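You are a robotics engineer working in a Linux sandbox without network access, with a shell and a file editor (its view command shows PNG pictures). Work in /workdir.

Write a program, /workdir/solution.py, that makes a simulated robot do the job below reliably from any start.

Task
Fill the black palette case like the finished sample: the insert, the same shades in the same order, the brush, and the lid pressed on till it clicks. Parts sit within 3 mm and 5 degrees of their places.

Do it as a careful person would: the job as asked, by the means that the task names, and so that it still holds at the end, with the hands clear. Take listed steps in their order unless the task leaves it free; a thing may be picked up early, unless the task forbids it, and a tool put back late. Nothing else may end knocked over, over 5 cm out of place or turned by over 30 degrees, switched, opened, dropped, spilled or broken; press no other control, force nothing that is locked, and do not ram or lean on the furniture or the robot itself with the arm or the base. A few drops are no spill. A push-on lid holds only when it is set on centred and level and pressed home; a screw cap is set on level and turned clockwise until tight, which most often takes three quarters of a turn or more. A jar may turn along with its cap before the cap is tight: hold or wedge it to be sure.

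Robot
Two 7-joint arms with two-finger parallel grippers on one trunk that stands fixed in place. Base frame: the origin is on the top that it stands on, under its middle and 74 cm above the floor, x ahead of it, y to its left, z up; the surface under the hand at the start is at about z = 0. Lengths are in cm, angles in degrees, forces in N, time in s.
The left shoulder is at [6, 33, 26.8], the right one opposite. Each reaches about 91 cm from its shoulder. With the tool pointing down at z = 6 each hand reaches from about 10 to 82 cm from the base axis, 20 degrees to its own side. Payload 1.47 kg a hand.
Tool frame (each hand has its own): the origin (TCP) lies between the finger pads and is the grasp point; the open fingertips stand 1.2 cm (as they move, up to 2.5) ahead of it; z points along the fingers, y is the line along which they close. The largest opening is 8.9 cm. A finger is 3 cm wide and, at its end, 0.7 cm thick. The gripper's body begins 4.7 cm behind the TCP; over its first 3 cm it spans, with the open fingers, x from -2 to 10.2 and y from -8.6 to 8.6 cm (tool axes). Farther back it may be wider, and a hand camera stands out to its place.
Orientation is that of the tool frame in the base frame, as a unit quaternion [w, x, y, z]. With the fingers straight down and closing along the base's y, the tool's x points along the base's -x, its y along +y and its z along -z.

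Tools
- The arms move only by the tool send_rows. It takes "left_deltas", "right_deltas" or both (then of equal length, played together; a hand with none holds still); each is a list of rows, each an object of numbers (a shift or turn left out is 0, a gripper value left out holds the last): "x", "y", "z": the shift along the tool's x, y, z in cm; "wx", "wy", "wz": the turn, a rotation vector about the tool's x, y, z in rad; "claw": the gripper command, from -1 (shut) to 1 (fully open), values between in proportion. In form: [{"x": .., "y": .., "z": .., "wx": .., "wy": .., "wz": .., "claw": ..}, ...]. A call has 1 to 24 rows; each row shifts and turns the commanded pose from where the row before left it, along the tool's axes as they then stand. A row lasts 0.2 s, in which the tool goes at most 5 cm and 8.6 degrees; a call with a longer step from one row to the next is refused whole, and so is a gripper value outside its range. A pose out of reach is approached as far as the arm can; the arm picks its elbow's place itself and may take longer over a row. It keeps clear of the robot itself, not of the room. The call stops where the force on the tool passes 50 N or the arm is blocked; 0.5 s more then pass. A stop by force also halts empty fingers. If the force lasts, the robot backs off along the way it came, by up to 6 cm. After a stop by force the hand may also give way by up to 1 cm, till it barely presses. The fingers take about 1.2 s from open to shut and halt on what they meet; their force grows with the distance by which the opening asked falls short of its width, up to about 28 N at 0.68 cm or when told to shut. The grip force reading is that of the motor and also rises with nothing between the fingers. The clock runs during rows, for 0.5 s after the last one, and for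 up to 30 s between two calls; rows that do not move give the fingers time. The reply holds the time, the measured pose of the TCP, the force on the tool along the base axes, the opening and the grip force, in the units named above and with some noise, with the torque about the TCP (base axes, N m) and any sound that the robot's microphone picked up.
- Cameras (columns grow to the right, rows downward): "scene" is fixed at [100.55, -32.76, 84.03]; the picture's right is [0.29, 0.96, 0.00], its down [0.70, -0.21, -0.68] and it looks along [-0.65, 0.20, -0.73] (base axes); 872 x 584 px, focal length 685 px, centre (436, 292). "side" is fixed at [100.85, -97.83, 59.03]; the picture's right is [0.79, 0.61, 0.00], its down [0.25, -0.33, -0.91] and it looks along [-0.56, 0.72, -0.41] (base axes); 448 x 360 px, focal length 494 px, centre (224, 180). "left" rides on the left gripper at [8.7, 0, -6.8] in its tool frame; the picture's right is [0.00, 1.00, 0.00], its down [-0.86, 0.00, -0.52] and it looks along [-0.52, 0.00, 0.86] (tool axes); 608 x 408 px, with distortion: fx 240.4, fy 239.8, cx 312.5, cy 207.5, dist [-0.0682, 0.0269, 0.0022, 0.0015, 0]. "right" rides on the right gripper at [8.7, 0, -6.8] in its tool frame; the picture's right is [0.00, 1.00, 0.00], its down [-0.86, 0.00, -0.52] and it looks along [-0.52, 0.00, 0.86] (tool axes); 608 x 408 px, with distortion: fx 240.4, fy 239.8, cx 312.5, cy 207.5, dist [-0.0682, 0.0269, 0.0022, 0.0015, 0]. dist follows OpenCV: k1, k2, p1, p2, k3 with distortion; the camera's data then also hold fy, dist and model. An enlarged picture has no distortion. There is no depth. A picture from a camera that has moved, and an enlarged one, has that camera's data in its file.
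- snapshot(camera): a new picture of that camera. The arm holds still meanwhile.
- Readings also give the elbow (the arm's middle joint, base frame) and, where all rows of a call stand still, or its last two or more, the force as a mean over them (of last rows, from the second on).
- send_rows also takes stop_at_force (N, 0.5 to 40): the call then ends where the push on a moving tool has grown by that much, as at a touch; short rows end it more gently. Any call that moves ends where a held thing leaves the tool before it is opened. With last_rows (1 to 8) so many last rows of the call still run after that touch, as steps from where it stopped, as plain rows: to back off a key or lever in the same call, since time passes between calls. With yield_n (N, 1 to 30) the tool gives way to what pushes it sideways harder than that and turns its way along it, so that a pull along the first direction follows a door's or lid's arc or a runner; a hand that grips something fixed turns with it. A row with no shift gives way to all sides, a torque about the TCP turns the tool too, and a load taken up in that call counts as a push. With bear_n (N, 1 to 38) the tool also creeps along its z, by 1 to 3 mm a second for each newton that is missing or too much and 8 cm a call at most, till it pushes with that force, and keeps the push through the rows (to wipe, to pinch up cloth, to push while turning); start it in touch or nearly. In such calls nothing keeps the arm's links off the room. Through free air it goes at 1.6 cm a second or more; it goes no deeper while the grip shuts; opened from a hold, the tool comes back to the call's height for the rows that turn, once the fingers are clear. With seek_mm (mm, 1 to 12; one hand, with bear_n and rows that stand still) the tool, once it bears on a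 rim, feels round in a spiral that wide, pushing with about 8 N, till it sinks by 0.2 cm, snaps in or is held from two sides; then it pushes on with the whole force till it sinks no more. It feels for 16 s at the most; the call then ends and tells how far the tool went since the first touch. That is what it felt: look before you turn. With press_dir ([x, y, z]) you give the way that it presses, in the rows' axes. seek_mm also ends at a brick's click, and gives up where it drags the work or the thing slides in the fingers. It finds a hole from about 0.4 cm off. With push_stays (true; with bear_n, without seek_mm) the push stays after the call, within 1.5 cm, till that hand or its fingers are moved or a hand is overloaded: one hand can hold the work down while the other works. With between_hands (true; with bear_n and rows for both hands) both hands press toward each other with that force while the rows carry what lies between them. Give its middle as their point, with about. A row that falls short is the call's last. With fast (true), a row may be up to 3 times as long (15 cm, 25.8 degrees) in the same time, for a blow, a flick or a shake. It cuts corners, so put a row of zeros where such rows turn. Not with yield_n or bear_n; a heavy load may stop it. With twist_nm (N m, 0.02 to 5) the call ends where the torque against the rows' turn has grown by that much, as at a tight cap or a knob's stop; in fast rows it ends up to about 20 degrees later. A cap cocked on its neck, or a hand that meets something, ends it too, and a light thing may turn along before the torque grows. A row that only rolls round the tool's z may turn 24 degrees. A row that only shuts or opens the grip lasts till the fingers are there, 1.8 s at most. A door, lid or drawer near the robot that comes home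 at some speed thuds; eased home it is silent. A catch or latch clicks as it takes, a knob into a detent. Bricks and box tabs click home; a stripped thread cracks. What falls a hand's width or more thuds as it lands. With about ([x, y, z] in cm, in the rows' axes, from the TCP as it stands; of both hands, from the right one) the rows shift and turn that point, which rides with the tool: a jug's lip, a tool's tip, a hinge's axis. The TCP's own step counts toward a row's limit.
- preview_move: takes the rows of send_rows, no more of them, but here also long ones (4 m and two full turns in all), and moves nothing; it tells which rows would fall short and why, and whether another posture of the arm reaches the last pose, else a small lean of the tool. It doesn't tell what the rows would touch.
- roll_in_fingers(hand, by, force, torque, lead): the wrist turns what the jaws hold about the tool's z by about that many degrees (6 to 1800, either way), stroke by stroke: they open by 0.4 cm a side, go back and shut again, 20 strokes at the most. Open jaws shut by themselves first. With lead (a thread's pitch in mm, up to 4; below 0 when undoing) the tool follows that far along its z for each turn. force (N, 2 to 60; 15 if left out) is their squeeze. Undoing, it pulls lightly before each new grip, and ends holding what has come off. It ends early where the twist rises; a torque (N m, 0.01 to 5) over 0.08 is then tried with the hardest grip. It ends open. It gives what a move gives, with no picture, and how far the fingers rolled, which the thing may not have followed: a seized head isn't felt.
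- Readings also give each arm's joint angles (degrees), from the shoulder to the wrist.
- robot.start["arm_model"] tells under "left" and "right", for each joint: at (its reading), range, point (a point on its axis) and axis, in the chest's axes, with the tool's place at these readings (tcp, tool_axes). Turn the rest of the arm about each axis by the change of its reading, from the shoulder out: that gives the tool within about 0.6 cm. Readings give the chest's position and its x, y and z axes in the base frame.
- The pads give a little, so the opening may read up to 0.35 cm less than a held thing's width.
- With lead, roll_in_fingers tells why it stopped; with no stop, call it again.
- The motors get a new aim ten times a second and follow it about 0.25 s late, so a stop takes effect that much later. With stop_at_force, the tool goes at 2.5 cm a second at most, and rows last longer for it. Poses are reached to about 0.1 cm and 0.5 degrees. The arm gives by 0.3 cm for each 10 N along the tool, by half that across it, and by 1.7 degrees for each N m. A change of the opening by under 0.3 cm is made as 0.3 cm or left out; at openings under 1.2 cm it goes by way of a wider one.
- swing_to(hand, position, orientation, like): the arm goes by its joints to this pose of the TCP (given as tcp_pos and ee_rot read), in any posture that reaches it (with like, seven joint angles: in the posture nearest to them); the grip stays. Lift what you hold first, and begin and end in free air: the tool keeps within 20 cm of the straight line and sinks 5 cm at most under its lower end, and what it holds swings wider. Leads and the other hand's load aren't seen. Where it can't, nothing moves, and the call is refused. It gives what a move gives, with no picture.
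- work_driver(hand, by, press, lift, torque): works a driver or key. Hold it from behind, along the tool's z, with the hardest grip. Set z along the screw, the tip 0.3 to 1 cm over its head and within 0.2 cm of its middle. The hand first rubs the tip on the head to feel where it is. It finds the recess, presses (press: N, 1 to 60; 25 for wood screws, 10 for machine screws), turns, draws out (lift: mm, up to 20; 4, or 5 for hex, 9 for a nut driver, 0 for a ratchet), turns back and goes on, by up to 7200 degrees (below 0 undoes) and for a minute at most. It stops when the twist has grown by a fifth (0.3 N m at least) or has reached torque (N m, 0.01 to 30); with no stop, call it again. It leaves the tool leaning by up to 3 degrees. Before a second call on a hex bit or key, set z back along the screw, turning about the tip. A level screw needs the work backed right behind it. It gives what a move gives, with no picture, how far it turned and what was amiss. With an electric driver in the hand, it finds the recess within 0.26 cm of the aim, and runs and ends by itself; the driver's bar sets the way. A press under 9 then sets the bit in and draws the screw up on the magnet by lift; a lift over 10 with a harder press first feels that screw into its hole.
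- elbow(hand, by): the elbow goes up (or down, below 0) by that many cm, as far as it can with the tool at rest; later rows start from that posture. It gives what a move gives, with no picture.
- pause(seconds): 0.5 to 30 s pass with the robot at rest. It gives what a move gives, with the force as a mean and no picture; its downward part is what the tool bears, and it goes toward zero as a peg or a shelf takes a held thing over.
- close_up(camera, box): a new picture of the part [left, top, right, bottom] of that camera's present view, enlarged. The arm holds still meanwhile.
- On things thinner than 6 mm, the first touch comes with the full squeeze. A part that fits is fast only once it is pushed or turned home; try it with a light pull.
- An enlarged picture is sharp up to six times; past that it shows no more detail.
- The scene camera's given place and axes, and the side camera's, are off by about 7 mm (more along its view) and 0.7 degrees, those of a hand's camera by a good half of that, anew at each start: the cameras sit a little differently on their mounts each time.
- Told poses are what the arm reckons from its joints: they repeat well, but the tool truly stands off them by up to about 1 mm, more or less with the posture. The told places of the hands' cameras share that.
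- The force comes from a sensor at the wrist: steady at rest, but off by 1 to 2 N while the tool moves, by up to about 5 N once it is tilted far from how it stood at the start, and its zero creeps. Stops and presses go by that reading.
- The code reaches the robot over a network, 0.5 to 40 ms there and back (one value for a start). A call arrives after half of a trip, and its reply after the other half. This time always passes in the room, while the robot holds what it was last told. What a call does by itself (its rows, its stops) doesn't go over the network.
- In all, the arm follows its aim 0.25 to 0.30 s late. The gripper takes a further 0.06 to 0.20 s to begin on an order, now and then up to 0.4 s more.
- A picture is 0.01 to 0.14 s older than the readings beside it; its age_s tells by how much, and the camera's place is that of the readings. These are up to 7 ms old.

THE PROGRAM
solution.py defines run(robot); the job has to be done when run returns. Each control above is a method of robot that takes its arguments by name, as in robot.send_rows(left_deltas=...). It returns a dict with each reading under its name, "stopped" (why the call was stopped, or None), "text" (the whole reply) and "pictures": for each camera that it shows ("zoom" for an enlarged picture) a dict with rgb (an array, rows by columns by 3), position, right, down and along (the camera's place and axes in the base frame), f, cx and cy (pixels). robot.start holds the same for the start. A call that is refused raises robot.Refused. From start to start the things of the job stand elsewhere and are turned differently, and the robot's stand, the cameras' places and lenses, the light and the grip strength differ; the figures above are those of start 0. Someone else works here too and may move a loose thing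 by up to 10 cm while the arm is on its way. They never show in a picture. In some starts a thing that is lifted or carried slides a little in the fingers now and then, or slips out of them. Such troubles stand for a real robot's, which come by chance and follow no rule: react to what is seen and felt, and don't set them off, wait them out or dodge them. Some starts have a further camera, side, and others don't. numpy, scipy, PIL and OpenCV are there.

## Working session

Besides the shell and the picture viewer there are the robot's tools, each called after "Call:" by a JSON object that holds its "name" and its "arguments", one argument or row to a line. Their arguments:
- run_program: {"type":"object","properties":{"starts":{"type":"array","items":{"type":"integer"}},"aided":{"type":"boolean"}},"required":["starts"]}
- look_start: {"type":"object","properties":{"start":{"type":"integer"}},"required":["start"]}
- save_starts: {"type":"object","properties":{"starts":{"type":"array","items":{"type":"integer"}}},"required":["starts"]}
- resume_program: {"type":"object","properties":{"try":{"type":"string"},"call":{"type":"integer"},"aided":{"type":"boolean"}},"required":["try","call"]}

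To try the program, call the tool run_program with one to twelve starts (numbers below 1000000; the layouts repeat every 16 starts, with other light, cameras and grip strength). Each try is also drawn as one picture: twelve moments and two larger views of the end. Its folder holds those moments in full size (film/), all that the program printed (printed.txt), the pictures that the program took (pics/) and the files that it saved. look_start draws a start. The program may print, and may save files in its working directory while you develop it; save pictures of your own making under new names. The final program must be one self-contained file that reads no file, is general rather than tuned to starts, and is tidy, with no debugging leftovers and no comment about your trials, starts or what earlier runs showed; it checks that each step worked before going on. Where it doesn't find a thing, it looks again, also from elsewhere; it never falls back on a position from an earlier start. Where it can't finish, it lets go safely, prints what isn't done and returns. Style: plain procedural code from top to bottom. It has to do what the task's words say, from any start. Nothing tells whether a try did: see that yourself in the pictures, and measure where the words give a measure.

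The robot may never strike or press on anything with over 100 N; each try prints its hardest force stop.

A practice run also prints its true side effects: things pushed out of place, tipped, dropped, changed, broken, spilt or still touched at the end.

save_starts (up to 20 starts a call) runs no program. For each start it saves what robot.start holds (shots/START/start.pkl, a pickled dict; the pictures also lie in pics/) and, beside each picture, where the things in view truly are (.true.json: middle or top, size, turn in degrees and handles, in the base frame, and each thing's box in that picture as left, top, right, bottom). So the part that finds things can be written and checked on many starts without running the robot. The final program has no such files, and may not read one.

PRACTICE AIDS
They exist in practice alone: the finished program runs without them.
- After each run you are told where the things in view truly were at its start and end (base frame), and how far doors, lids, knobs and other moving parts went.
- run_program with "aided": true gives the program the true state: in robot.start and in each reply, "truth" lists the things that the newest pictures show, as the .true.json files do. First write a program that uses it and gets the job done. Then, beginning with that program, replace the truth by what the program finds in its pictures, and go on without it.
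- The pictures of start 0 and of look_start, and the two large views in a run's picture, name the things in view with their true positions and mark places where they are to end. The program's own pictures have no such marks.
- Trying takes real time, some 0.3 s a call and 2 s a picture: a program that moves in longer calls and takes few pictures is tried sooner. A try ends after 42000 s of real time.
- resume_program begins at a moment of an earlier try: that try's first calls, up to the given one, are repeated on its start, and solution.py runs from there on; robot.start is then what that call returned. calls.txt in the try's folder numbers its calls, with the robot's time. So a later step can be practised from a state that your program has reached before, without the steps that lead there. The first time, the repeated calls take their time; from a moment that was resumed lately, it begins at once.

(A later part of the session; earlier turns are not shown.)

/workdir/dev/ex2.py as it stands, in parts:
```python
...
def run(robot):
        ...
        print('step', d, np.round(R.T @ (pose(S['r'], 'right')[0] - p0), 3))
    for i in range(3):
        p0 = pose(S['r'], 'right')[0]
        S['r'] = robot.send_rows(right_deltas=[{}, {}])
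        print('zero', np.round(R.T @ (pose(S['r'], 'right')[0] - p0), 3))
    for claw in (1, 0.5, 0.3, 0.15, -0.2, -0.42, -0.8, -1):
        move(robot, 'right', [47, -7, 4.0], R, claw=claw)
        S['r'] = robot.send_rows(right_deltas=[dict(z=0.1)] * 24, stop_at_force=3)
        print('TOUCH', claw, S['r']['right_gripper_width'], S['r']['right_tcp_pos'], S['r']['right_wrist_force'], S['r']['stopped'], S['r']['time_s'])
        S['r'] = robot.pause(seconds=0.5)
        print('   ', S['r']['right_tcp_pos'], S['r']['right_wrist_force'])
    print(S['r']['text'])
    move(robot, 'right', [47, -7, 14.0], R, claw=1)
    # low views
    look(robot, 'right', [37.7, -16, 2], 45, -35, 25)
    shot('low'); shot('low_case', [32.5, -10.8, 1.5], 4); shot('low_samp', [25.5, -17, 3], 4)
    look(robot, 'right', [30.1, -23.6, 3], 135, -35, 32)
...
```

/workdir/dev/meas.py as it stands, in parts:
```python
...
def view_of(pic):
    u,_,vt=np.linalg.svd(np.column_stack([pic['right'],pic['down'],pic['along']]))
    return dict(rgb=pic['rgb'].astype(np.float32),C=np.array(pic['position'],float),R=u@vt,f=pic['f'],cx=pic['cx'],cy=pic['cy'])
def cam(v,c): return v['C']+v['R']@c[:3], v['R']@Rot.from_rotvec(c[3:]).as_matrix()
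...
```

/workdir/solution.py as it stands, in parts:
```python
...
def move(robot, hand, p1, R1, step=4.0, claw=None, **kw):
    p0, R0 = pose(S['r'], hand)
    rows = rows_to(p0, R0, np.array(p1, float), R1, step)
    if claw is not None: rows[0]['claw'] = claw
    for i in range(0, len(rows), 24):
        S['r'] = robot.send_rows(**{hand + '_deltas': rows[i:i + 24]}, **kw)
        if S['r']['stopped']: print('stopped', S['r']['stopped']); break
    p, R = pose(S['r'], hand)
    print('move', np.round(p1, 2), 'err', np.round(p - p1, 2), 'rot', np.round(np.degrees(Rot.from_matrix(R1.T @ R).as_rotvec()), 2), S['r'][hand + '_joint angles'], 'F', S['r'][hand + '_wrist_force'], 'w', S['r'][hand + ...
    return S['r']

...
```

View /workdir/tmp/b.png

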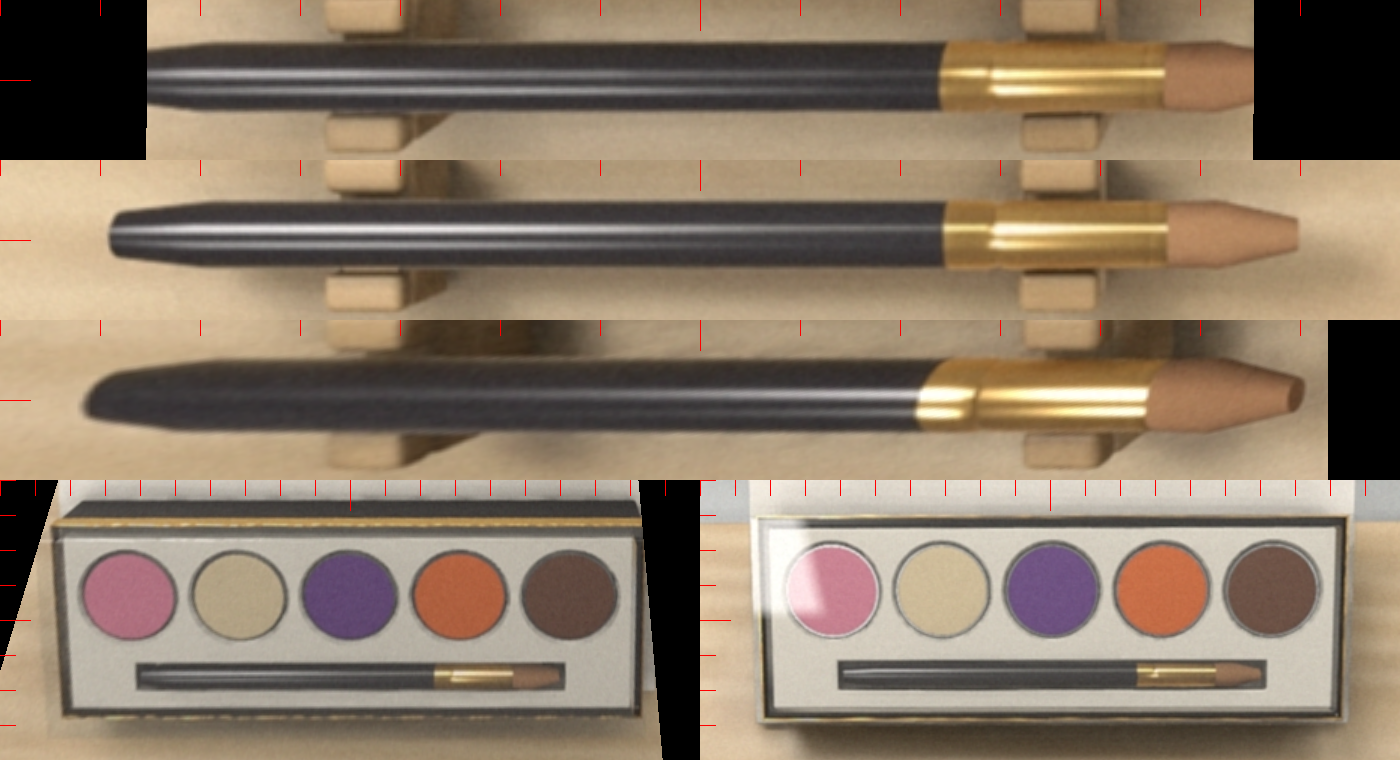

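```bash
cd /workdir; cat > dev/p1_head.py <<'EOF'
"""Fill the palette case like the sample: insert, five shades, brush, then the lid.

The right hand does the work, guided by its own camera. Poses are 4x4 matrices in the
base frame and lengths are in cm. A part's frame has x along its length and z up.
"""
from itertools import permutations
from types import SimpleNamespace

import cv2
import numpy as np
from numpy.linalg import inv, norm
from scipy.ndimage import gaussian_filter1d
from scipy.optimize import least_squares
from scipy.spatial.transform import Rotation

# Each part's length and width, and how far it reaches above and below its frame's origin.
# The origin is on the case's rim, the insert's and a pan's top, the brush's axis and the
# upper edge of the lid's gold band.
SIZE = {
    "case": (16.56, 5.78, 0.0, 1.08),
    "insert": (15.83, 5.06, 0.0, 1.1),
    "pan": (2.6, 2.6, 0.0, 0.4),
    "brush": (11.8, 0.65, 0.325, 0.325),
    "lid": (16.56, 5.79, 0.68, 0.35),
}
WELLS = [(3.08 * i, 0.8) for i in range(-2, 3)]
SLOT_Y = -1.58
POWDER_RADIUS = 1.246
FERRULE = (2.42, 4.65)
SAMPLE_TILT = 30.0

SHOULDER = np.array([6.0, -33.0])
WORK_AREA = np.array([42.0, -18.0, 1.0])
FULL_OPENING = 8.88
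DOWN = np.diag([1.0, -1.0, -1.0, 1.0])
ROW_KEYS = ("x", "y", "z", "wx", "wy", "wz")


class GiveUp(Exception):
    """The job cannot go on."""


# ---------------------------------------------------------------- geometry

def frame(x=0.0, y=0.0, z=0.0, yaw=0.0, pitch=0.0, roll=0.0):
    pose = np.eye(4)
    pose[:3, :3] = Rotation.from_euler("ZYX", [yaw, pitch, roll], degrees=True).as_matrix()
    pose[:3, 3] = x, y, z
    return pose


def from_vector(vector):
    pose = np.eye(4)
    pose[:3, :3] = Rotation.from_rotvec(vector[3:]).as_matrix()
    pose[:3, 3] = vector[:3]
    return pose


def to_vector(pose):
    return np.r_[pose[:3, 3], Rotation.from_matrix(pose[:3, :3]).as_rotvec()]


def transform(pose, points):
    return np.asarray(points, float) @ pose[:3, :3].T + pose[:3, 3]


def heading(pose):
    return np.degrees(np.arctan2(pose[1, 0], pose[0, 0]))


def lean(pose):
    return np.degrees(np.arccos(min(1.0, abs(pose[2, 2]))))


def wrap(angle):
    return (angle + 180.0) % 360.0 - 180.0


def levelled(pose):
    return frame(*pose[:3, 3], heading(pose))


def at_height(pose, z):
    return frame(z=z - pose[2, 3]) @ pose


def gap(a, b):
    """Distance in cm and angle in degrees between two poses."""
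    step = to_vector(inv(a) @ b)
    return norm(step[:3]), np.degrees(norm(step[3:]))


def corners(kind, pose, margin=0.0):
    length, width, above, below = SIZE[kind]
    return transform(pose, [(x * (length / 2 + margin), y * (width / 2 + margin), z)
                            for x in (-1, 1) for y in (-1, 1) for z in (above, -below)])


EOF
cat > dev/p2_move.py <<'EOF'
# ---------------------------------------------------------------- moving

def tool_pose(reply, hand="right"):
    w, x, y, z = reply[hand + "_ee_rot"]
    return from_vector(np.r_[reply[hand + "_tcp_pos"], Rotation.from_quat([x, y, z, w]).as_rotvec()])


def opening(job):
    return job.reply["right_gripper_width"]


def tip_reach(width):
    """How far the fingertips stand ahead of the TCP: the fingers swing on 5.5 cm links."""
    return np.sqrt(5.5 ** 2 - (width / 2 - 0.89) ** 2) - 3.0


def wrist_turn(pose):
    """How far the wrist is turned from the middle of its range, and the heading of that middle."""
    x, y = pose[:2, 3] - SHOULDER
    middle = np.degrees(np.arctan2(y, x)) + 20.0
    return wrap(heading(pose) - middle), middle


def rows_between(start, goal, step=4.0, turn=8.0):
    """Rows for a straight move that turns the way round which the wrist's range allows."""
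    spin = sum(wrist_turn(goal)) - sum(wrist_turn(start))
    if gap(start, goal)[1] < 10:
        spin = 0.0
    tilt = to_vector(frame(yaw=-spin) @ goal @ inv(start))[3:]
    travel = goal[:3, 3] - start[:3, 3]
    count = int(max(norm(travel) / step, (abs(spin) + np.degrees(norm(tilt))) / turn)) + 1
    rows, last = [], start
    for t in np.arange(1, count + 1) / count:
        pose = frame(yaw=spin * t) @ from_vector(np.r_[0, 0, 0, tilt * t]) @ start
        pose[:3, 3] = start[:3, 3] + travel * t
        rows.append(dict(zip(ROW_KEYS, to_vector(inv(last) @ pose).tolist())))
        last = pose
    return rows


def reachable(job, *poses):
    rows = []
    for start, goal in zip((job.aim,) + poses, poses):
        rows += rows_between(start, goal, step=30.0, turn=60.0)
    try:
        return "fall short" not in job.robot.preview_move(right_deltas=rows)["text"]
    except job.robot.Refused:
        return False


def send(job, goal, step=4.0, **options):
    """One straight move of the commanded pose. False if it was stopped on the way."""
    rows = rows_between(job.aim, goal, step)
    for first in range(0, len(rows), 24):
        job.reply = job.robot.send_rows(right_deltas=rows[first:first + 24], **options)
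        if job.reply["stopped"]:
            job.aim = tool_pose(job.reply)
            return False
    job.aim = goal
    return True


def move(job, goal, step=4.0):
    """Move in a straight line and check that the tool got there."""
    for _ in range(2):
        if not send(job, goal, step):
            return False
        distance, angle = gap(tool_pose(job.reply), goal)
        if distance < 0.35 and angle < 1.5:
            return True
        job.aim = tool_pose(job.reply)
    return False


def travel(job, goal, height):
    """Go up to at least this height of the TCP, across, and down to the goal."""
    if norm(goal[:2, 3] - job.aim[:2, 3]) > 1.5 or gap(job.aim, goal)[1] > 10:
        if job.aim[2, 3] < height - 0.3 and not move(job, at_height(job.aim, height)):
            return False
        if goal[2, 3] < height - 0.3 and not move(job, at_height(goal, height)):
            return False
    return move(job, goal)


def trim(job, goal, tolerance=0.03):
    """Correct the small errors with which the joints come to rest."""
    for _ in range(6):
        error = to_vector(inv(tool_pose(job.reply)) @ goal)
        if norm(error[:2]) < tolerance and abs(error[2]) < 1.5 * tolerance and norm(error[3:]) < tolerance / 6:
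            return
        if not send(job, job.aim @ from_vector(0.7 * error)):
            return


def set_opening(job, width):
    claw = float(np.clip(2 * width / FULL_OPENING - 1, -1, 1))
    job.reply = job.robot.send_rows(right_deltas=[{"claw": claw}])
    job.reply = job.robot.pause(seconds=0.5)


def park_left_arm(job):
    start = tool_pose(job.reply, "left")
    goal = frame(35, 33, max(start[2, 3], 30), 150) @ DOWN
    step = to_vector(inv(start) @ goal)
    count = int(max(norm(step[:3]) / 4, norm(step[3:]) / 0.14)) + 1
    turn = Rotation.from_rotvec(step[3:] / count)
    rows = [dict(zip(ROW_KEYS, np.r_[(turn ** -i).apply(step[:3] / count), turn.as_rotvec()].tolist()))
            for i in range(count)]
    for first in range(0, count, 24):
        job.reply = job.robot.send_rows(left_deltas=rows[first:first + 24])
    if norm(tool_pose(job.reply, "left")[:2, 3] - goal[:2, 3]) > 15:
        raise GiveUp("the left arm does not get out of the way")


EOF
cat > dev/p3_see.py <<'EOF'
# ---------------------------------------------------------------- pictures

def camera_pose(picture):
    axes = np.column_stack([picture["right"], picture["down"], picture["along"]])
    return from_vector(np.r_[picture["position"], Rotation.from_matrix(axes).as_rotvec()])


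def viewpoint(job, target, yaw, tilt, distance):
    """Tool pose that puts the target in the middle of the picture. Tilt turns the view downward."""
    pose = frame(yaw=yaw) @ DOWN @ frame(pitch=tilt)
    return frame(*(target - transform(pose @ job.mount, (0, 0, distance)))) @ pose


def take_picture(job, box):
    job.reply = job.robot.pause(seconds=0.5)
    reply = job.robot.close_up(camera="right", box=[int(edge) for edge in box])
    picture = reply["pictures"]["zoom"]
    return SimpleNamespace(rgb=picture["rgb"].astype(np.float32), told=camera_pose(picture), f=picture["f"],
                           centre=np.array([picture["cx"], picture["cy"]]), tool=tool_pose(reply),
                           opening=reply["right_gripper_width"], load=job.load)


def look_at(job, points):
    """An enlarged picture that takes in these points."""
    lens = job.lens
    local = transform(inv(tool_pose(job.reply) @ job.mount @ job.correction), points)
    rays = np.clip(local[:, :2] / np.maximum(local[:, 2:], 1.0), -1.5, 1.5)
    pixels = rays * lens["f"] + (lens["cx"], lens["cy"])
    limit = np.array(lens["rgb"].shape[1::-1])
    half = limit * np.clip(np.max(np.ptp(pixels, axis=0) / limit), 1 / 6, 1) / 2
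    middle = np.clip((pixels.min(0) + pixels.max(0)) / 2, half, limit - half)
    return take_picture(job, np.r_[middle - half, middle + half])


def project(view, points, correction):
    local = transform(inv(view.told @ correction), points)
    return view.centre + view.f * local[..., :2] / np.maximum(local[..., 2:], 1e-3)


def hidden(view, points, correction):
    """Which points lie behind the fingers or behind what they carry."""
    eye = (inv(view.tool) @ view.told @ correction)[:3, 3]
    rays = transform(inv(view.tool), points) - eye
    half, tip = view.opening / 2, tip_reach(view.opening)
    covered = np.zeros(rays.shape[:-1], bool)
    for x in (1.6, 0.0, -1.6):
        share = (x - eye[0]) / np.minimum(rays[..., 0], -1e-6)
        y, z = np.abs(eye[1] + share * rays[..., 1]), eye[2] + share * rays[..., 2]
        finger = (y > half - 0.05) & (y < half + 1.6) & (z < tip + 0.15)
        linkage = (y > half - 0.4) & (z < tip - 3.4)
        covered |= (share < 1) & (finger | linkage)
    if view.load is not None:
        low, high = view.load
        for z in (low[2], high[2]):
            share = (z - eye[2]) / np.maximum(rays[..., 2:], 1e-6)
            spot = eye[:2] + share * rays[..., :2]
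            covered |= (rays[..., 2] > high[2] - eye[2]) & np.all((spot > low[:2]) & (spot < high[:2]), axis=-1)
    return covered


def colours_at(view, points, correction):
    """The colours seen at an array of points; NaN where the picture does not show them."""
    pixels = (project(view, points, correction) - 0.5).astype(np.float32)
    colours = cv2.remap(view.rgb, pixels.reshape(len(points), -1, 2), None, cv2.INTER_LINEAR,
                        borderValue=(np.nan,) * 3).reshape(points.shape)
    colours[hidden(view, points, correction)] = np.nan
    return colours


def goldness(rgb):
    return np.log((rgb[..., 0] + 8) / (rgb[..., 2] + 8))


# ---------------------------------------------------------------- measuring a part by its edges

def rectangle_edges(kind, eye):
    """The four sides as seen from the eye; a dark or gold side that faces it ends at its foot."""
    length, width, _, below = SIZE[kind]
    signal = {"case": lambda rgb: rgb[..., 0] - 0.6 * rgb[..., 2],
              "insert": lambda rgb: -rgb[..., 2],
              "lid": lambda rgb: -100 * goldness(rgb)}[kind]
    edges = []
    for out, along, half, span in (((1, 0, 0), (0, 1, 0), length / 2, width / 2),
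                                   ((0, 1, 0), (1, 0, 0), width / 2, length / 2)):
        for outward in (np.array(out), -np.array(out)):
            facing = kind != "insert" and eye @ outward > half
            end = 0.75 * span - 0.4 if facing and kind == "case" else span - 0.4
            points = half * outward + np.outer(np.linspace(-end, end, 36 if span > 4 else 18), along)
            edges.append((points - (0, 0, below * facing), outward, along, signal))
    return edges


def pan_edges(colour):
    """Four quarters of the line between the powder and its bright rim."""
    towards_rim = (260 - colour) / norm(260 - colour)
    edges = []
    for angles in np.radians(np.arange(-42, 318, 6)).reshape(4, -1):
        outward = np.column_stack([np.cos(angles), np.sin(angles), 0 * angles])
        edges.append((POWDER_RADIUS * outward, outward, np.cross((0, 0, 1), outward), lambda rgb: rgb @ towards_rim))
    return edges


def brush_edges(eye):
    """Both flanks of the handle and the ferrule, the handle's end, and where the two meet."""
    radius, axis = SIZE["brush"][1] / 2, np.array([1.0, 0, 0])
    facing = eye * (0, 1, 1) / norm(eye[1:])
    side = np.cross(axis, facing)
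    edges = []
    for outward in (side, -side):
        for span, count, signal in (((-4.8, FERRULE[0] - 0.4), 30, lambda rgb: rgb[..., 0]),
                                    ((FERRULE[0] + 0.4, FERRULE[1] - 0.3), 10, lambda rgb: -100 * goldness(rgb))):
            edges.append((np.outer(np.linspace(*span, count), axis) + radius * outward, outward, axis, signal))
    angles = np.linspace(-0.8, 0.8, 9)
    arc = np.outer(np.cos(angles), facing) + np.outer(np.sin(angles), side)
    tangent = np.cross(axis, arc)
    end = -SIZE["brush"][0] / 2
    edges.append((FERRULE[0] * axis + radius * arc, axis, tangent, lambda rgb: rgb[..., 0] - rgb[..., 2]))
    edges.append((end * axis + 0.2 * arc * np.sign(eye[0] - end), -axis, tangent, lambda rgb: rgb[..., 0]))
    return edges


def find_edges(view, kind, pose, correction, reach):
    """Search across each edge of the part, out to reach, for where the picture shows it."""
    eye = (inv(pose) @ view.told @ correction)[:3, 3]
    if kind == "pan":
        edges = pan_edges(powder_colour(view, pose, correction))
    else:
        edges = brush_edges(eye) if kind == "brush" else rectangle_edges(kind, eye)
    across = np.linspace(-reach, reach, 41)
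    pitch = across[1] - across[0]
    found = []
    for number, (points, outward, along, signal) in enumerate(edges):
        outward, along = np.broadcast_to(outward, points.shape), np.broadcast_to(along, points.shape)
        strips = (points[:, None, None] + across[:, None, None] * outward[:, None, None]
                  + np.linspace(-0.08, 0.08, 5)[:, None] * along[:, None, None])
        profile = signal(colours_at(view, transform(pose, strips), correction).mean(axis=2))
        pixel = np.median(norm(points - eye, axis=1)) / view.f
        blur = max(0.7, 0.9 * pixel / pitch)
        slope = gaussian_filter1d(profile, blur, axis=1, order=1, mode="nearest") * blur * 2.5
        seen = np.isfinite(slope).all(axis=1)
        slope = np.nan_to_num(slope)
        peak = (slope * (1 - 0.4 * (across / reach) ** 2))[:, 1:-1].argmax(axis=1) + 1
        before, top, after = (slope[np.arange(len(points)), peak + k] for k in (-1, 0, 1))
        offset = across[peak] + pitch * np.clip(0.5 * (after - before) / np.maximum(2 * top - before - after, 1e-6), -1, 1)
        spot = project(view, transform(pose, points + offset[:, None] * outward), correction)
        tangent = project(view, transform(pose, points + offset[:, None] * outward + 0.01 * along), correction) - spot
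        normal = tangent[:, ::-1] * (1, -1) / norm(tangent, axis=1, keepdims=True)
        found.append(np.column_stack([points, spot, normal * pixel, top > 7, 0 * top + number])[seen])
    return np.vstack(found)


def powder_colour(view, pose, correction):
    """The colour in the middle of a pan, from its darker half so that glare does not count."""
    x, y = np.meshgrid(np.linspace(-0.65, 0.65, 12), np.linspace(-0.65, 0.65, 12))
    colours = colours_at(view, transform(pose, np.dstack([x, y, 0 * x])), correction).reshape(-1, 3)
    colours = colours[np.isfinite(colours).all(axis=1)]
    if len(colours) < 20:
        return np.full(3, 128.0)
    return np.median(colours[np.argsort(colours.sum(axis=1))[:len(colours) // 2]], axis=0)


def edge_errors(view, edges, pose, correction):
    return ((project(view, transform(pose, edges[:, :3]), correction) - edges[:, 3:5]) * edges[:, 5:7]).sum(axis=1)


def fit_part(job, views, kind, guess, reach=0.5, z_spread=1.0, tilt_spread=5.0, calibrate=False):
    """Fit the part's pose to its edges, and with calibrate also the camera's seat on the hand.

    Returns the pose and, from 0 to 1, how well the edges bear it out.
    """
    turn = np.radians([tilt_spread, tilt_spread, 20.0])
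    spread = np.r_[3.0, 3.0, z_spread, turn, [0.6] * 3, [0.012] * 3][:12 if calibrate else 6]
    state = np.zeros(len(spread))

    def unpack(state):
        return guess @ from_vector(state[:6]), from_vector(state[6:]) if calibrate else job.correction

    for width in (reach, 0.6 * reach, max(0.3 * reach, 0.12), 0.12):
        edges = [find_edges(view, kind, *unpack(state), width) for view in views]
        noise = max(width / 8, 0.015)

        def residuals(state):
            errors = np.concatenate([edge_errors(view, e, *unpack(state)) * e[:, 7] for view, e in zip(views, edges)])
            return np.r_[np.sign(errors) * np.sqrt(np.log1p((errors / noise) ** 2)) / 3, state / spread]

        state = least_squares(residuals, state, x_scale=spread, max_nfev=25).x
    pose, correction = unpack(state)
    if calibrate:
        job.correction = correction
    good = np.concatenate([(np.abs(edge_errors(view, e, pose, correction)) < 0.04) * e[:, 7]
                           for view, e in zip(views, edges)])
    sides = np.concatenate([e[:, 8] for e in edges])
    shares = sorted(good[sides == side].mean() for side in np.unique(sides) if np.sum(sides == side) >= 4)
    if len(shares) < 3:
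        return pose, 0.0
    return pose, (np.mean(shares) + shares[1]) / 2


EOF
cat > dev/ex4.py <<'EOF'
import pickle
def run(robot):
    lens = robot.start["pictures"]["right"]
    job = SimpleNamespace(robot=robot, reply=robot.start, aim=tool_pose(robot.start), lens=lens, load=None,
                          mount=inv(tool_pose(robot.start)) @ camera_pose(lens), correction=np.eye(4))
    T = {t['name']: t for t in robot.start['truth']}
    D = dict(truth=T, mount=job.mount)
    def tp(n, z): return frame(T[n]['centre'][0], T[n]['centre'][1], z, T[n]['yaw'])
    def go(p):
        ok = travel(job, p, 12)
        if not ok: print('FAILED', np.round(to_vector(p), 1), job.reply['stopped'], gap(p, tool_pose(job.reply)), job.reply['right_joint angles'])
    park_left_arm(job)
    go(viewpoint(job, WORK_AREA, 135, 15, 44))
    D['over'] = [take_picture(job, (0, 0, 608, 408))]
    case = tp('palette case', 2.0)
    D['survey'] = []
    for u in (-24, -5, 14, 31):
        go(viewpoint(job, transform(case, (u - 4, 0, -1)), 135, 20, 28))
        D['survey'].append(take_picture(job, (84, 0, 540, 306)))
    D['calib'] = []; D['sample'] = []
    for yaw, tilt, dist in ((135, 22, 24), (135, 0, 16), (45, 0, 20), (-45, 0, 16), (-45, 22, 24)):
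        go(viewpoint(job, case[:3, 3], yaw, tilt, dist))
        D['calib'].append(look_at(job, corners('case', case, 1.5)))
        if dist > 16: D['sample'].append(look_at(job, corners('case', case @ frame(0, 9.05, 2.1, roll=30), 1.5)))
    for name, kind, z in (('palette insert', 'insert', 2.0), ('palette lid', 'lid', 1.27), ('eye brush', 'brush', 2.1), ('cream eyeshadow', 'pan', 2.5), ('brown eyeshadow', 'pan', 2.5)):
        if name not in T: continue
        p = tp(name, z)
        options = sorted((p @ frame(z=7, yaw=a) @ DOWN for a in (0, 180)), key=lambda g: abs(wrist_turn(g)[0]))
        ok = [reachable(job, at_height(g, 12), g) for g in options]
        print(name, ok, [round(wrist_turn(g)[0]) for g in options])
        go(options[0] if ok[0] else options[1])
        print('   ', job.reply['right_joint angles'], job.reply['right_elbow'])
        D[name] = [look_at(job, corners(kind, p, 1.2))]
    for v in sum((x for x in D.values() if isinstance(x, list)), []): v.rgb = v.rgb.astype(np.uint8)
    pickle.dump(D, open('D.pkl', 'wb'))
EOF
cat dev/p1_head.py dev/p2_move.py dev/p3_see.py dev/ex4.py > solution.py; python3 -c "import solution"
```

```text
(no output)
```

Call:
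{"name": "run_program", "arguments": {
  "starts": [1,4,6,8,9,11],
  "aided": true
}}

```text
start 1: the program crashed; ended at 6 s after 4 calls; force stops 0; side effects: none; picture: runs/005_start1/film.png
truly, at the start (base frame, cm): palette insert middle [28.5, -2.6, 1.5], turned 135.0 degrees; pink eyeshadow middle [56.1, -40.8, 2.3], turned 135.0 degrees; cream eyeshadow middle [48.0, -32.6, 2.3], turned 135.0 degrees; purple eyeshadow middle [66.0, -30.9, 2.3], turned 135.0 degrees; orange eyeshadow middle [57.9, -22.7, 2.3], turned 135.0 degrees; brown eyeshadow middle [57.0, -31.8, 2.3], turned 135.0 degrees; eye brush middle [34.2, 3.1, 2.1], turned 135.0 degrees; palette lid middle [23.8, -17.5, 1.4], turned 46.0 degrees; finished sample middle [33.7, -27.1, 3.9], turned 135.0 degrees; palette case middle [41.2, -19.6, 1.5], turned 135.0 degrees; palette kit board middle [41.9, -18.9, 1.1], turned 135.0 degrees; green eyeshadow middle [52.9, -27.7, 2.3], turned 135.0 degrees; blue eyeshadow middle [52.1, -36.7, 2.3], turned 135.0 degrees
truly, at the end (base frame, cm): palette insert middle [28.5, -2.6, 1.5], turned 135.0 degrees; pink eyeshadow middle [56.1, -40.8, 2.3], turned 135.0 degrees; cream eyeshadow middle [48.0, -32.6, 2.3], turned 135.0 degrees; purple eyeshadow middle [66.0, -30.9, 2.3], turned 135.0 degrees; orange eyeshadow middle [57.9, -22.7, 2.3], turned 135.0 degrees; brown eyeshadow middle [57.0, -31.8, 2.3], turned 135.0 degrees; eye brush middle [34.2, 3.1, 2.1], turned 135.0 degrees; palette lid middle [23.8, -17.5, 1.4], turned 46.0 degrees; palette case middle [41.2, -19.6, 1.5], turned 135.0 degrees; finished sample middle [33.7, -27.1, 3.9], turned 135.0 degrees; palette kit board middle [41.9, -18.9, 1.1],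 turned 135.0 degrees; green eyeshadow middle [52.9, -27.7, 2.3], turned 135.0 degrees; blue eyeshadow middle [52.1, -36.7, 2.3], turned 135.0 degrees
Traceback (most recent call last):
  File "solution.py", line 424, in run
    D['over'] = [take_picture(job, (0, 0, 608, 408))]
                 ~~~~~~~~~~~~^^^^^^^^^^^^^^^^^^^^^^^
  File "solution.py", line 231, in take_picture
    centre=np.array([picture["cx"], picture["cy"]]), tool=tool_pose(reply),
                                                          ~~~~~~~~~^^^^^^^
  File "solution.py", line 102, in tool_pose
    w, x, y, z = reply[hand + "_ee_rot"]
                 ~~~~~^^^^^^^^^^^^^^^^^^
KeyError: 'right_ee_rot'

start 4: the program crashed; ended at 6 s after 4 calls; force stops 0; side effects: none; picture: runs/005_start4/film.png
truly, at the start (base frame, cm): palette insert middle [19.0, 5.9, 1.5], turned -66.0 degrees; pink eyeshadow middle [52.6, -37.2, 2.3], turned 135.0 degrees; cream eyeshadow middle [44.4, -29.1, 2.3], turned 135.0 degrees; purple eyeshadow middle [62.4, -27.3, 2.3], turned 135.0 degrees; orange eyeshadow middle [54.3, -19.2, 2.3], turned 135.0 degrees; brown eyeshadow middle [53.5, -28.3, 2.3], turned 135.0 degrees; eye brush middle [30.6, 6.6, 2.1], turned 135.0 degrees; palette lid middle [15.5, -11.2, 1.4], turned 89.0 degrees; finished sample middle [30.1, -23.6, 3.9], turned 135.0 degrees; blue eyeshadow middle [48.5, -33.2, 2.3], turned 135.0 degrees; green eyeshadow middle [49.4, -24.2, 2.3], turned 135.0 degrees; palette case middle [37.7, -16.0, 1.5], turned 135.0 degrees; palette kit board middle [38.4, -15.3, 1.1], turned 135.0 degrees
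truly, at the end (base frame, cm): palette insert middle [19.0, 5.9, 1.5], turned -66.0 degrees; pink eyeshadow middle [52.6, -37.2, 2.3], turned 135.0 degrees; cream eyeshadow middle [44.4, -29.1, 2.3], turned 135.0 degrees; purple eyeshadow middle [62.4, -27.3, 2.3], turned 135.0 degrees; orange eyeshadow middle [54.3, -19.2, 2.3], turned 135.0 degrees; brown eyeshadow middle [53.5, -28.3, 2.3], turned 135.0 degrees; eye brush middle [30.6, 6.6, 2.1], turned 135.0 degrees; palette lid middle [15.5, -11.2, 1.4], turned 89.0 degrees; palette case middle [37.7, -16.0, 1.5], turned 135.0 degrees; finished sample middle [30.1, -23.6, 3.9], turned 135.0 degrees; palette kit board middle [38.4, -15.3, 1.1], turned 135.0 degrees; green eyeshadow middle [49.4, -24.2, 2.3], turned 135.0 degrees; blue eyeshadow middle [48.5, -33.2, 2.3], turned 135.0 degrees
Traceback (most recent call last):
  File "solution.py", line 424, in run
    D['over'] = [take_picture(job, (0, 0, 608, 408))]
                 ~~~~~~~~~~~~^^^^^^^^^^^^^^^^^^^^^^^
  File "solution.py", line 231, in take_picture
    centre=np.array([picture["cx"], picture["cy"]]), tool=tool_pose(reply),
                                                          ~~~~~~~~~^^^^^^^
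  File "solution.py", line 102, in tool_pose
    w, x, y, z = reply[hand + "_ee_rot"]
                 ~~~~~^^^^^^^^^^^^^^^^^^
KeyError: 'right_ee_rot'

start 6: the program crashed; ended at 7 s after 5 calls; force stops 0; side effects: none; picture: runs/005_start6/film.png
truly, at the start (base frame, cm): palette insert middle [23.5, 1.3, 1.5], turned 131.0 degrees; pink eyeshadow middle [52.6, -37.2, 2.3], turned 135.0 degrees; cream eyeshadow middle [44.4, -29.1, 2.3], turned 135.0 degrees; purple eyeshadow middle [62.4, -27.3, 2.3], turned 135.0 degrees; orange eyeshadow middle [54.3, -19.2, 2.3], turned 135.0 degrees; brown eyeshadow middle [53.5, -28.3, 2.3], turned 135.0 degrees; eye brush middle [30.6, 6.6, 2.1], turned 135.0 degrees; palette lid middle [9.6, -10.1, 1.4], turned 57.0 degrees; blue eyeshadow middle [48.5, -33.2, 2.3], turned 135.0 degrees; green eyeshadow middle [49.4, -24.2, 2.3], turned 135.0 degrees; palette kit board middle [38.4, -15.3, 1.1], turned 135.0 degrees; palette case middle [37.7, -16.0, 1.5], turned 135.0 degrees; finished sample middle [30.1, -23.6, 3.9], turned 135.0 degrees
truly, at the end (base frame, cm): palette insert middle [23.5, 1.3, 1.5], turned 131.0 degrees; pink eyeshadow middle [52.6, -37.2, 2.3], turned 135.0 degrees; cream eyeshadow middle [44.4, -29.1, 2.3], turned 135.0 degrees; purple eyeshadow middle [62.4, -27.3, 2.3], turned 135.0 degrees; orange eyeshadow middle [54.3, -19.2, 2.3], turned 135.0 degrees; brown eyeshadow middle [53.5, -28.3, 2.3], turned 135.0 degrees; eye brush middle [30.6, 6.6, 2.1], turned 135.0 degrees; palette lid middle [9.6, -10.1, 1.4], turned 57.0 degrees; finished sample middle [30.1, -23.6, 3.9], turned 135.0 degrees; palette case middle [37.7, -16.0, 1.5], turned 135.0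 degrees; palette kit board middle [38.4, -15.3, 1.1], turned 135.0 degrees; green eyeshadow middle [49.4, -24.2, 2.3], turned 135.0 degrees; blue eyeshadow middle [48.5, -33.2, 2.3], turned 135.0 degrees
FAILED [ 38.  -14.1  34.6  -1.1  -2.7  -0.1] None (np.float64(2.6246085646018686), np.float64(4.31866578089317)) [-110.5, -88.9, 36.3, 103.5, 68.7, 154.8, 175.3]
Traceback (most recent call last):
  File "solution.py", line 424, in run
    D['over'] = [take_picture(job, (0, 0, 608, 408))]
                 ~~~~~~~~~~~~^^^^^^^^^^^^^^^^^^^^^^^
  File "solution.py", line 231, in take_picture
    centre=np.array([picture["cx"], picture["cy"]]), tool=tool_pose(reply),
                                                          ~~~~~~~~~^^^^^^^
  File "solution.py", line 102, in tool_pose
    w, x, y, z = reply[hand + "_ee_rot"]
                 ~~~~~^^^^^^^^^^^^^^^^^^
KeyError: 'right_ee_rot'

start 8: the program crashed; ended at 7 s after 5 calls; force stops 0; side effects: none; picture: runs/005_start8/film.png
truly, at the start (base frame, cm): palette insert middle [20.2, -1.5, 1.5], turned -3.0 degrees; pink eyeshadow middle [52.5, -37.3, 2.3], turned 135.0 degrees; cream eyeshadow middle [44.4, -29.1, 2.3], turned 135.0 degrees; purple eyeshadow middle [62.4, -27.4, 2.3], turned 135.0 degrees; orange eyeshadow middle [54.3, -19.2, 2.3], turned 135.0 degrees; brown eyeshadow middle [53.5, -28.3, 2.3], turned 135.0 degrees; eye brush middle [30.6, 6.6, 2.1], turned 135.0 degrees; palette lid middle [47.9, -5.5, 1.4], turned 105.0 degrees; blue eyeshadow middle [48.5, -33.2, 2.3], turned 135.0 degrees; green eyeshadow middle [49.4, -24.2, 2.3], turned 135.0 degrees; finished sample middle [30.1, -23.6, 3.9], turned 135.0 degrees; palette case middle [37.7, -16.1, 1.5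], turned 135.0 degrees; palette kit board middle [38.4, -15.3, 1.1], turned 135.0 degrees
truly, at the end (base frame, cm): palette insert middle [20.2, -1.5, 1.5], turned -3.0 degrees; pink eyeshadow middle [52.5, -37.3, 2.3], turned 135.0 degrees; cream eyeshadow middle [44.4, -29.1, 2.3], turned 135.0 degrees; purple eyeshadow middle [62.4, -27.4, 2.3], turned 135.0 degrees; orange eyeshadow middle [54.3, -19.2, 2.3], turned 135.0 degrees; brown eyeshadow middle [53.5, -28.3, 2.3], turned 135.0 degrees; eye brush middle [30.6, 6.6, 2.1], turned 135.0 degrees; palette lid middle [47.9, -5.5, 1.4], turned 105.0 degrees; finished sample middle [30.1, -23.6, 3.9], turned 135.0 degrees; palette case middle [37.7, -16.1, 1.5], turned 135.0 degrees; palette kit board middle [38.4, -15.3, 1.1], turned 135.0 degrees; green eyeshadow middle [49.4, -24.2, 2.3], turned 135.0 degrees; blue eyeshadow middle [48.5, -33.2, 2.3], turned 135.0 degrees
FAILED [ 38.  -14.1  34.5  -1.1  -2.7  -0.1] None (np.float64(2.5626648980308664), np.float64(3.5855967423533923)) [-110.4, -89.7, 36.0, 104.6, 68.6, 155.1, 175.6]
Traceback (most recent call last):
  File "solution.py", line 424, in run
    D['over'] = [take_picture(job, (0, 0, 608, 408))]
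                 ~~~~~~~~~~~~^^^^^^^^^^^^^^^^^^^^^^^
  File "solution.py", line 231, in take_picture
    centre=np.array([picture["cx"], picture["cy"]]), tool=tool_pose(reply),
                                                          ~~~~~~~~~^^^^^^^
  File "solution.py", line 102, in tool_pose
    w, x, y, z = reply[hand + "_ee_rot"]
                 ~~~~~^^^^^^^^^^^^^^^^^^
KeyError: 'right_ee_rot'

start 9: the program crashed; ended at 6 s after 4 calls; force stops 0; side effects: none; picture: runs/005_start9/film.png
truly, at the start (base frame, cm): palette insert middle [40.1, -0.6, 1.5], turned -145.0 degrees; pink eyeshadow middle [52.6, -37.2, 2.3], turned 135.0 degrees; cream eyeshadow middle [44.4, -29.1, 2.3], turned 135.0 degrees; purple eyeshadow middle [62.4, -27.3, 2.3], turned 135.0 degrees; orange eyeshadow middle [54.3, -19.2, 2.3], turned 135.0 degrees; brown eyeshadow middle [53.5, -28.3, 2.3], turned 135.0 degrees; eye brush middle [30.6, 6.6, 2.1], turned 135.0 degrees; palette lid middle [17.6, -11.9, 1.4], turned 40.0 degrees; blue eyeshadow middle [48.5, -33.2, 2.3], turned 135.0 degrees; green eyeshadow middle [49.4, -24.2, 2.3], turned 135.0 degrees; finished sample middle [30.1, -23.6, 3.9], turned 135.0 degrees; palette case middle [37.7, -16.0, 1.5], turned 135.0 degrees; palette kit board middle [38.4, -15.3, 1.1], turned 135.0 degrees
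truly, at the end (base frame, cm): palette insert middle [40.1, -0.6, 1.5], turned -145.0 degrees; pink eyeshadow middle [52.6, -37.2, 2.3], turned 135.0 degrees; cream eyeshadow middle [44.4, -29.1, 2.3], turned 135.0 degrees; purple eyeshadow middle [62.4, -27.3, 2.3], turned 135.0 degrees; orange eyeshadow middle [54.3, -19.2, 2.3], turned 135.0 degrees; brown eyeshadow middle [53.5, -28.3, 2.3], turned 135.0 degrees; eye brush middle [30.6, 6.6, 2.1], turned 135.0 degrees; palette lid middle [17.6, -11.9, 1.4], turned 40.0 degrees; palette case middle [37.7, -16.0, 1.5], turned 135.0 degrees; finished sample middle [30.1, -23.6, 3.9], turned 135.0 degrees; palette kit board middle [38.4, -15.3, 1.1], turned 135.0 degrees; green eyeshadow middle [49.4, -24.2, 2.3], turned 135.0 degrees; blue eyeshadow middle [48.5, -33.2, 2.3], turned 135.0 degrees
Traceback (most recent call last):
  File "solution.py", line 424, in run
    D['over'] = [take_picture(job, (0, 0, 608, 408))]
                 ~~~~~~~~~~~~^^^^^^^^^^^^^^^^^^^^^^^
  File "solution.py", line 231, in take_picture
    centre=np.array([picture["cx"], picture["cy"]]), tool=tool_pose(reply),
                                                          ~~~~~~~~~^^^^^^^
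  File "solution.py", line 102, in tool_pose
    w, x, y, z = reply[hand + "_ee_rot"]
                 ~~~~~^^^^^^^^^^^^^^^^^^
KeyError: 'right_ee_rot'

start 11: the program crashed; ended at 5 s after 4 calls; force stops 0; side effects: none; picture: runs/005_start11/film.png
truly, at the start (base frame, cm): palette insert middle [25.0, 0.9, 1.5], turned 135.0 degrees; pink eyeshadow middle [52.6, -37.2, 2.3], turned 135.0 degrees; cream eyeshadow middle [44.4, -29.1, 2.3], turned 135.0 degrees; purple eyeshadow middle [62.4, -27.3, 2.3], turned 135.0 degrees; orange eyeshadow middle [54.3, -19.2, 2.3], turned 135.0 degrees; brown eyeshadow middle [53.5, -28.3, 2.3], turned 135.0 degrees; eye brush middle [30.6, 6.6, 2.1], turned 135.0 degrees; palette lid middle [18.2, -5.8, 1.4], turned 135.0 degrees; finished sample middle [30.1, -23.6, 3.9], turned 135.0 degrees; blue eyeshadow middle [48.5, -33.2, 2.3], turned 135.0 degrees; green eyeshadow middle [49.4, -24.2, 2.3], turned 135.0 degrees; palette case middle [37.7, -16.0, 1.5], turned 135.0 degrees; palette kit board middle [38.4, -15.3, 1.1], turned 135.0 degrees
truly, at the end (base frame, cm): palette insert middle [25.0, 0.9, 1.5], turned 135.0 degrees; pink eyeshadow middle [52.6, -37.2, 2.3], turned 135.0 degrees; cream eyeshadow middle [44.4, -29.1, 2.3], turned 135.0 degrees; purple eyeshadow middle [62.4, -27.3, 2.3], turned 135.0 degrees; orange eyeshadow middle [54.3, -19.2, 2.3], turned 135.0 degrees; brown eyeshadow middle [53.5, -28.3, 2.3], turned 135.0 degrees; eye brush middle [30.6, 6.6, 2.1], turned 135.0 degrees; palette lid middle [18.2, -5.8, 1.4], turned 135.0 degrees; palette case middle [37.7, -16.0, 1.5], turned 135.0 degrees; finished sample middle [30.1, -23.6, 3.9], turned 135.0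 degrees; palette kit board middle [38.4, -15.3, 1.1], turned 135.0 degrees; green eyeshadow middle [49.4, -24.2, 2.3], turned 135.0 degrees; blue eyeshadow middle [48.5, -33.2, 2.3], turned 135.0 degrees
Traceback (most recent call last):
  File "solution.py", line 424, in run
    D['over'] = [take_picture(job, (0, 0, 608, 408))]
                 ~~~~~~~~~~~~^^^^^^^^^^^^^^^^^^^^^^^
  File "solution.py", line 231, in take_picture
    centre=np.array([picture["cx"], picture["cy"]]), tool=tool_pose(reply),
                                                          ~~~~~~~~~^^^^^^^
  File "solution.py", line 102, in tool_pose
    w, x, y, z = reply[hand + "_ee_rot"]
                 ~~~~~^^^^^^^^^^^^^^^^^^
KeyError: 'right_ee_rot'
```

```bash
cd /workdir; python3 -c "
import pickle
for s in range(16):
    d=pickle.load(open(f'shots/{s}/start.pkl','rb'))
    print(s,d['right_joint angles'],d['right_elbow'],d['right_ee_rot'],'|',d['left_joint angles'],d['left_ee_rot'])
"; cat runs/005_start6/calls.txt
```

```text
0 [75.0, -52.0, -49.0, 126.0, -36.5, 93.1, -142.8] [4.39, -54.3, 47.61] [0.0, -0.001, 1.0, 0.001] | [15.3, 13.8, 22.9, 90.9, -5.4, 76.4, -141.1] [0.0, -0.001, 1.0, -0.001]
1 [60.4, -47.3, -33.4, 126.7, -24.0, 95.1, -145.9] [-0.61, -50.52, 49.88] [-0.001, 0.0, 1.0, -0.001] | [49.9, 11.2, -25.5, 85.2, 4.8, 84.6, -155.5] [0.0, 0.0, 1.0, 0.0]
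2 [-83.8, -16.5, 21.0, 117.3, 6.0, 78.2, 115.1] [7.48, -29.19, 56.3] [0.0, 0.0, 1.0, 0.0] | [25.8, 7.8, 14.1, 89.9, -1.9, 82.5, -139.9] [0.0, -0.001, 1.0, 0.0]
3 [-83.9, -16.6, 21.1, 117.9, 6.0, 77.6, 115.1] [7.5, -29.19, 56.3] [0.0, 0.0, 1.0, 0.0] | [25.5, 7.3, 14.2, 93.1, -1.8, 79.8, -140.1] [0.0, -0.001, 1.0, 0.0]
4 [60.7, -46.3, -33.9, 127.3, -23.8, 93.4, -145.8] [-0.3, -50.31, 50.21] [0.0, -0.001, 1.0, 0.0] | [33.9, -9.3, 6.1, 114.5, 1.0, 74.6, -140.2] [0.001, -0.001, 1.0, -0.001]
5 [-60.5, -26.3, 43.1, 130.3, 18.8, 70.4, 153.0] [4.4, -22.9, 54.8] [0.002, 0.0, 1.0, 0.0] | [35.0, -10.6, 4.1, 118.8, 0.8, 71.7, -141.2] [0.0, -0.001, 1.0, -0.001]
6 [-60.7, -13.0, 45.1, 116.0, 9.6, 73.5, 161.0] [7.81, -28.6, 56.22] [0.0, 0.0, 1.0, 0.001] | [11.9, 20.8, 26.4, 89.6, -9.5, 71.9, -140.3] [0.0, 0.0, 1.0, 0.0]
7 [75.4, -61.4, -43.6, 128.7, -38.1, 101.3, -137.9] [3.5, -57.1, 44.19] [0.0, 0.0, 1.0, 0.001] | [27.7, 5.3, 10.2, 94.5, -0.9, 80.4, -142.0] [0.0, 0.0, 1.0, 0.0]
8 [-64.6, -15.9, 44.3, 123.4, 11.7, 68.5, 154.1] [7.41, -27.5, 55.99] [0.0, -0.001, 1.0, -0.001] | [24.6, 5.2, 13.3, 99.7, -1.1, 75.2, -141.7] [0.0, -0.002, 1.0, -0.001]
9 [77.9, -47.7, -54.8, 122.8, -37.2, 89.7, -145.5] [6.09, -53.11, 48.79] [0.0, 0.0, 1.0, 0.0] | [27.0, 4.7, 10.3, 92.5, -0.8, 82.8, -142.6] [0.0, 0.0, 1.0, 0.0]
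10 [83.1, -46.7, -57.4, 127.2, -38.1, 84.1, -139.3] [8.09, -52.81, 48.9] [0.0, 0.0, 1.0, 0.0] | [20.6, 5.5, 16.0, 111.5, -1.7, 63.2, -142.7] [0.0, 0.0, 1.0, 0.0]
11 [59.4, -49.9, -33.1, 128.6, -24.9, 95.8, -146.0] [-1.5, -51.3, 48.99] [-0.001, 0.0, 1.0, -0.001] | [29.0, -10.6, 9.6, 109.6, 1.7, 80.7, -141.7] [0.002, -0.001, 1.0, 0.0]
12 [-88.9, -16.5, 20.9, 120.9, 6.0, 74.5, 109.5] [7.81, -29.4, 56.29] [0.0, -0.001, 1.0, -0.001] | [25.4, 9.7, 15.8, 98.6, -2.8, 72.0, -138.1] [0.0, 0.0, 1.0, 0.0]
13 [-66.1, -15.9, 44.0, 113.4, 11.2, 78.3, 154.5] [7.6, -27.51, 56.02] [0.0, 0.0, 1.0, 0.0] | [44.8, -7.4, -2.9, 109.0, -0.4, 78.4, -138.0] [0.0, 0.0, 1.0, 0.0]
14 [75.9, -56.7, -45.7, 127.6, -37.1, 97.4, -138.9] [4.2, -55.71, 45.9] [0.001, 0.0, 1.0, 0.0] | [34.8, 14.3, 8.5, 99.9, -2.3, 65.9, -135.9] [0.0, -0.001, 1.0, -0.001]
15 [-64.5, -21.3, 34.2, 129.2, 12.6, 69.2, 143.3] [5.8, -25.8, 55.71] [0.0, 0.001, 1.0, 0.0] | [25.4, 6.1, 13.0, 89.4, -1.4, 84.7, -141.5] [0.0, -0.001, 1.0, 0.0]
1 2.8 s send_rows
2 5.1 s send_rows
3 5.9 s send_rows
4 6.9 s pause
5 6.9 s close_up
```

```bash
cd /workdir; python3 - <<'EOF'
import re
s=open('dev/p3_see.py').read()
s=s.replace('''    reply = job.robot.close_up(camera="right", box=[int(edge) for edge in box])
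    picture = reply["pictures"]["zoom"]
''','''    picture = job.robot.close_up(camera="right", box=[int(edge) for edge in box])["pictures"]["zoom"]
''').replace('tool=tool_pose(reply),','tool=tool_pose(job.reply),').replace('opening=reply["right_gripper_width"], load','opening=opening(job), load')
open('dev/p3_see.py','w').write(s)
s=open('dev/p2_move.py').read()
s=s.replace('+ 20.0\n','+ 10.0\n')
s=s.replace('''def set_opening(''','''def swing(job, goal):
    """Go by the joints to the goal, in the posture that leaves the wrist room both ways."""
    turn, middle = wrist_turn(goal)
    x, y, z, w = Rotation.from_matrix(goal[:3, :3]).as_quat().tolist()
    try:
        job.reply = job.robot.swing_to(hand="right", position=goal[:3, 3].tolist(), orientation=[w, x, y, z],
                                       like=[float(middle), -15.0, -10.0, 115.0, 0.0, 75.0, float(-turn)])
    except job.robot.Refused:
        return False
    job.aim = tool_pose(job.reply)
    return gap(job.aim, goal)[0] < 2


def set_opening(''')
open('dev/p2_move.py','w').write(s)
s=open('dev/ex4.py').read()
s=s.replace("    go(viewpoint(job, WORK_AREA, 135, 15, 44))\n","    print('swing', swing(job, viewpoint(job, WORK_AREA, 45, 18, 44)), job.reply['right_joint angles'])\n")
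open('dev/ex4.py','w').write(s)
EOF
cat dev/p1_head.py dev/p2_move.py dev/p3_see.py dev/ex4.py > solution.py; python3 -c "import solution"
```

```text
(no output)
```

Call:
{"name": "run_program", "arguments": {
  "starts": [6],
  "aided": true
}}

```text
start 6: the program ran to its end; ended at 72 s after 76 calls; force stops 0; side effects: none; picture: runs/006_start6/film.png
truly, at the start (base frame, cm): palette insert middle [23.5, 1.3, 1.5], turned 131.0 degrees; pink eyeshadow middle [52.6, -37.2, 2.3], turned 135.0 degrees; cream eyeshadow middle [44.4, -29.1, 2.3], turned 135.0 degrees; purple eyeshadow middle [62.4, -27.3, 2.3], turned 135.0 degrees; orange eyeshadow middle [54.3, -19.2, 2.3], turned 135.0 degrees; brown eyeshadow middle [53.5, -28.3, 2.3], turned 135.0 degrees; eye brush middle [30.6, 6.6, 2.1], turned 135.0 degrees; palette lid middle [9.6, -10.1, 1.4], turned 57.0 degrees; blue eyeshadow middle [48.5, -33.2, 2.3], turned 135.0 degrees; green eyeshadow middle [49.4, -24.2, 2.3], turned 135.0 degrees; palette kit board middle [38.4, -15.3, 1.1], turned 135.0 degrees; palette case middle [37.7, -16.0, 1.5], turned 135.0 degrees; finished sample middle [30.1, -23.6, 3.9], turned 135.0 degrees
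truly, at the end (base frame, cm): palette insert middle [23.5, 1.3, 1.5], turned 131.0 degrees; pink eyeshadow middle [52.6, -37.2, 2.3], turned 135.0 degrees; cream eyeshadow middle [44.4, -29.1, 2.3], turned 135.0 degrees; purple eyeshadow middle [62.4, -27.3, 2.3], turned 135.0 degrees; orange eyeshadow middle [54.3, -19.2, 2.3], turned 135.0 degrees; brown eyeshadow middle [53.5, -28.3, 2.3], turned 135.0 degrees; eye brush middle [30.6, 6.6, 2.1], turned 135.0 degrees; palette lid middle [9.6, -10.1, 1.4], turned 57.0 degrees; green eyeshadow middle [49.4, -24.2, 2.3], turned 135.0 degrees; blue eyeshadow middle [48.5, -33.2, 2.3], turned 135.0 degrees; palette kit board middle [38.4, -15.3, 1.1], turned 135.0 degrees; palette case middle [37.7, -16.0, 1.5], turned 135.0 degrees; finished sample middle [30.1, -23.6, 3.9], turned 135.0 degrees
swing True [33.7, -24.1, -10.2, 125.8, 2.5, 61.2, -22.1]
palette insert [True, True] [58, -122]
    [78.4, -2.4, -15.7, 145.1, -0.8, 37.5, -67.8] [8.2, -29.62, 56.3]
palette lid [True, True] [-34, 146]
    [76.7, -36.1, 5.6, 174.5, 4.9, 41.6, 20.6] [2.5, -45.6, 53.6]
eye brush [True, True] [67, -113]
    [72.6, 11.4, -14.8, 127.9, 4.8, 41.5, -80.6] [10.5, -23.19, 54.49]
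cream eyeshadow [True, True] [-61, 119]
    [39.9, -3.4, -34.4, 144.6, -2.9, 38.5, 52.7] [9.92, -33.59, 56.32]
brown eyeshadow [True, True] [-61, 119]
    [41.1, 15.4, -36.4, 125.0, 13.3, 43.4, 41.0] [17.0, -27.61, 53.9]
```

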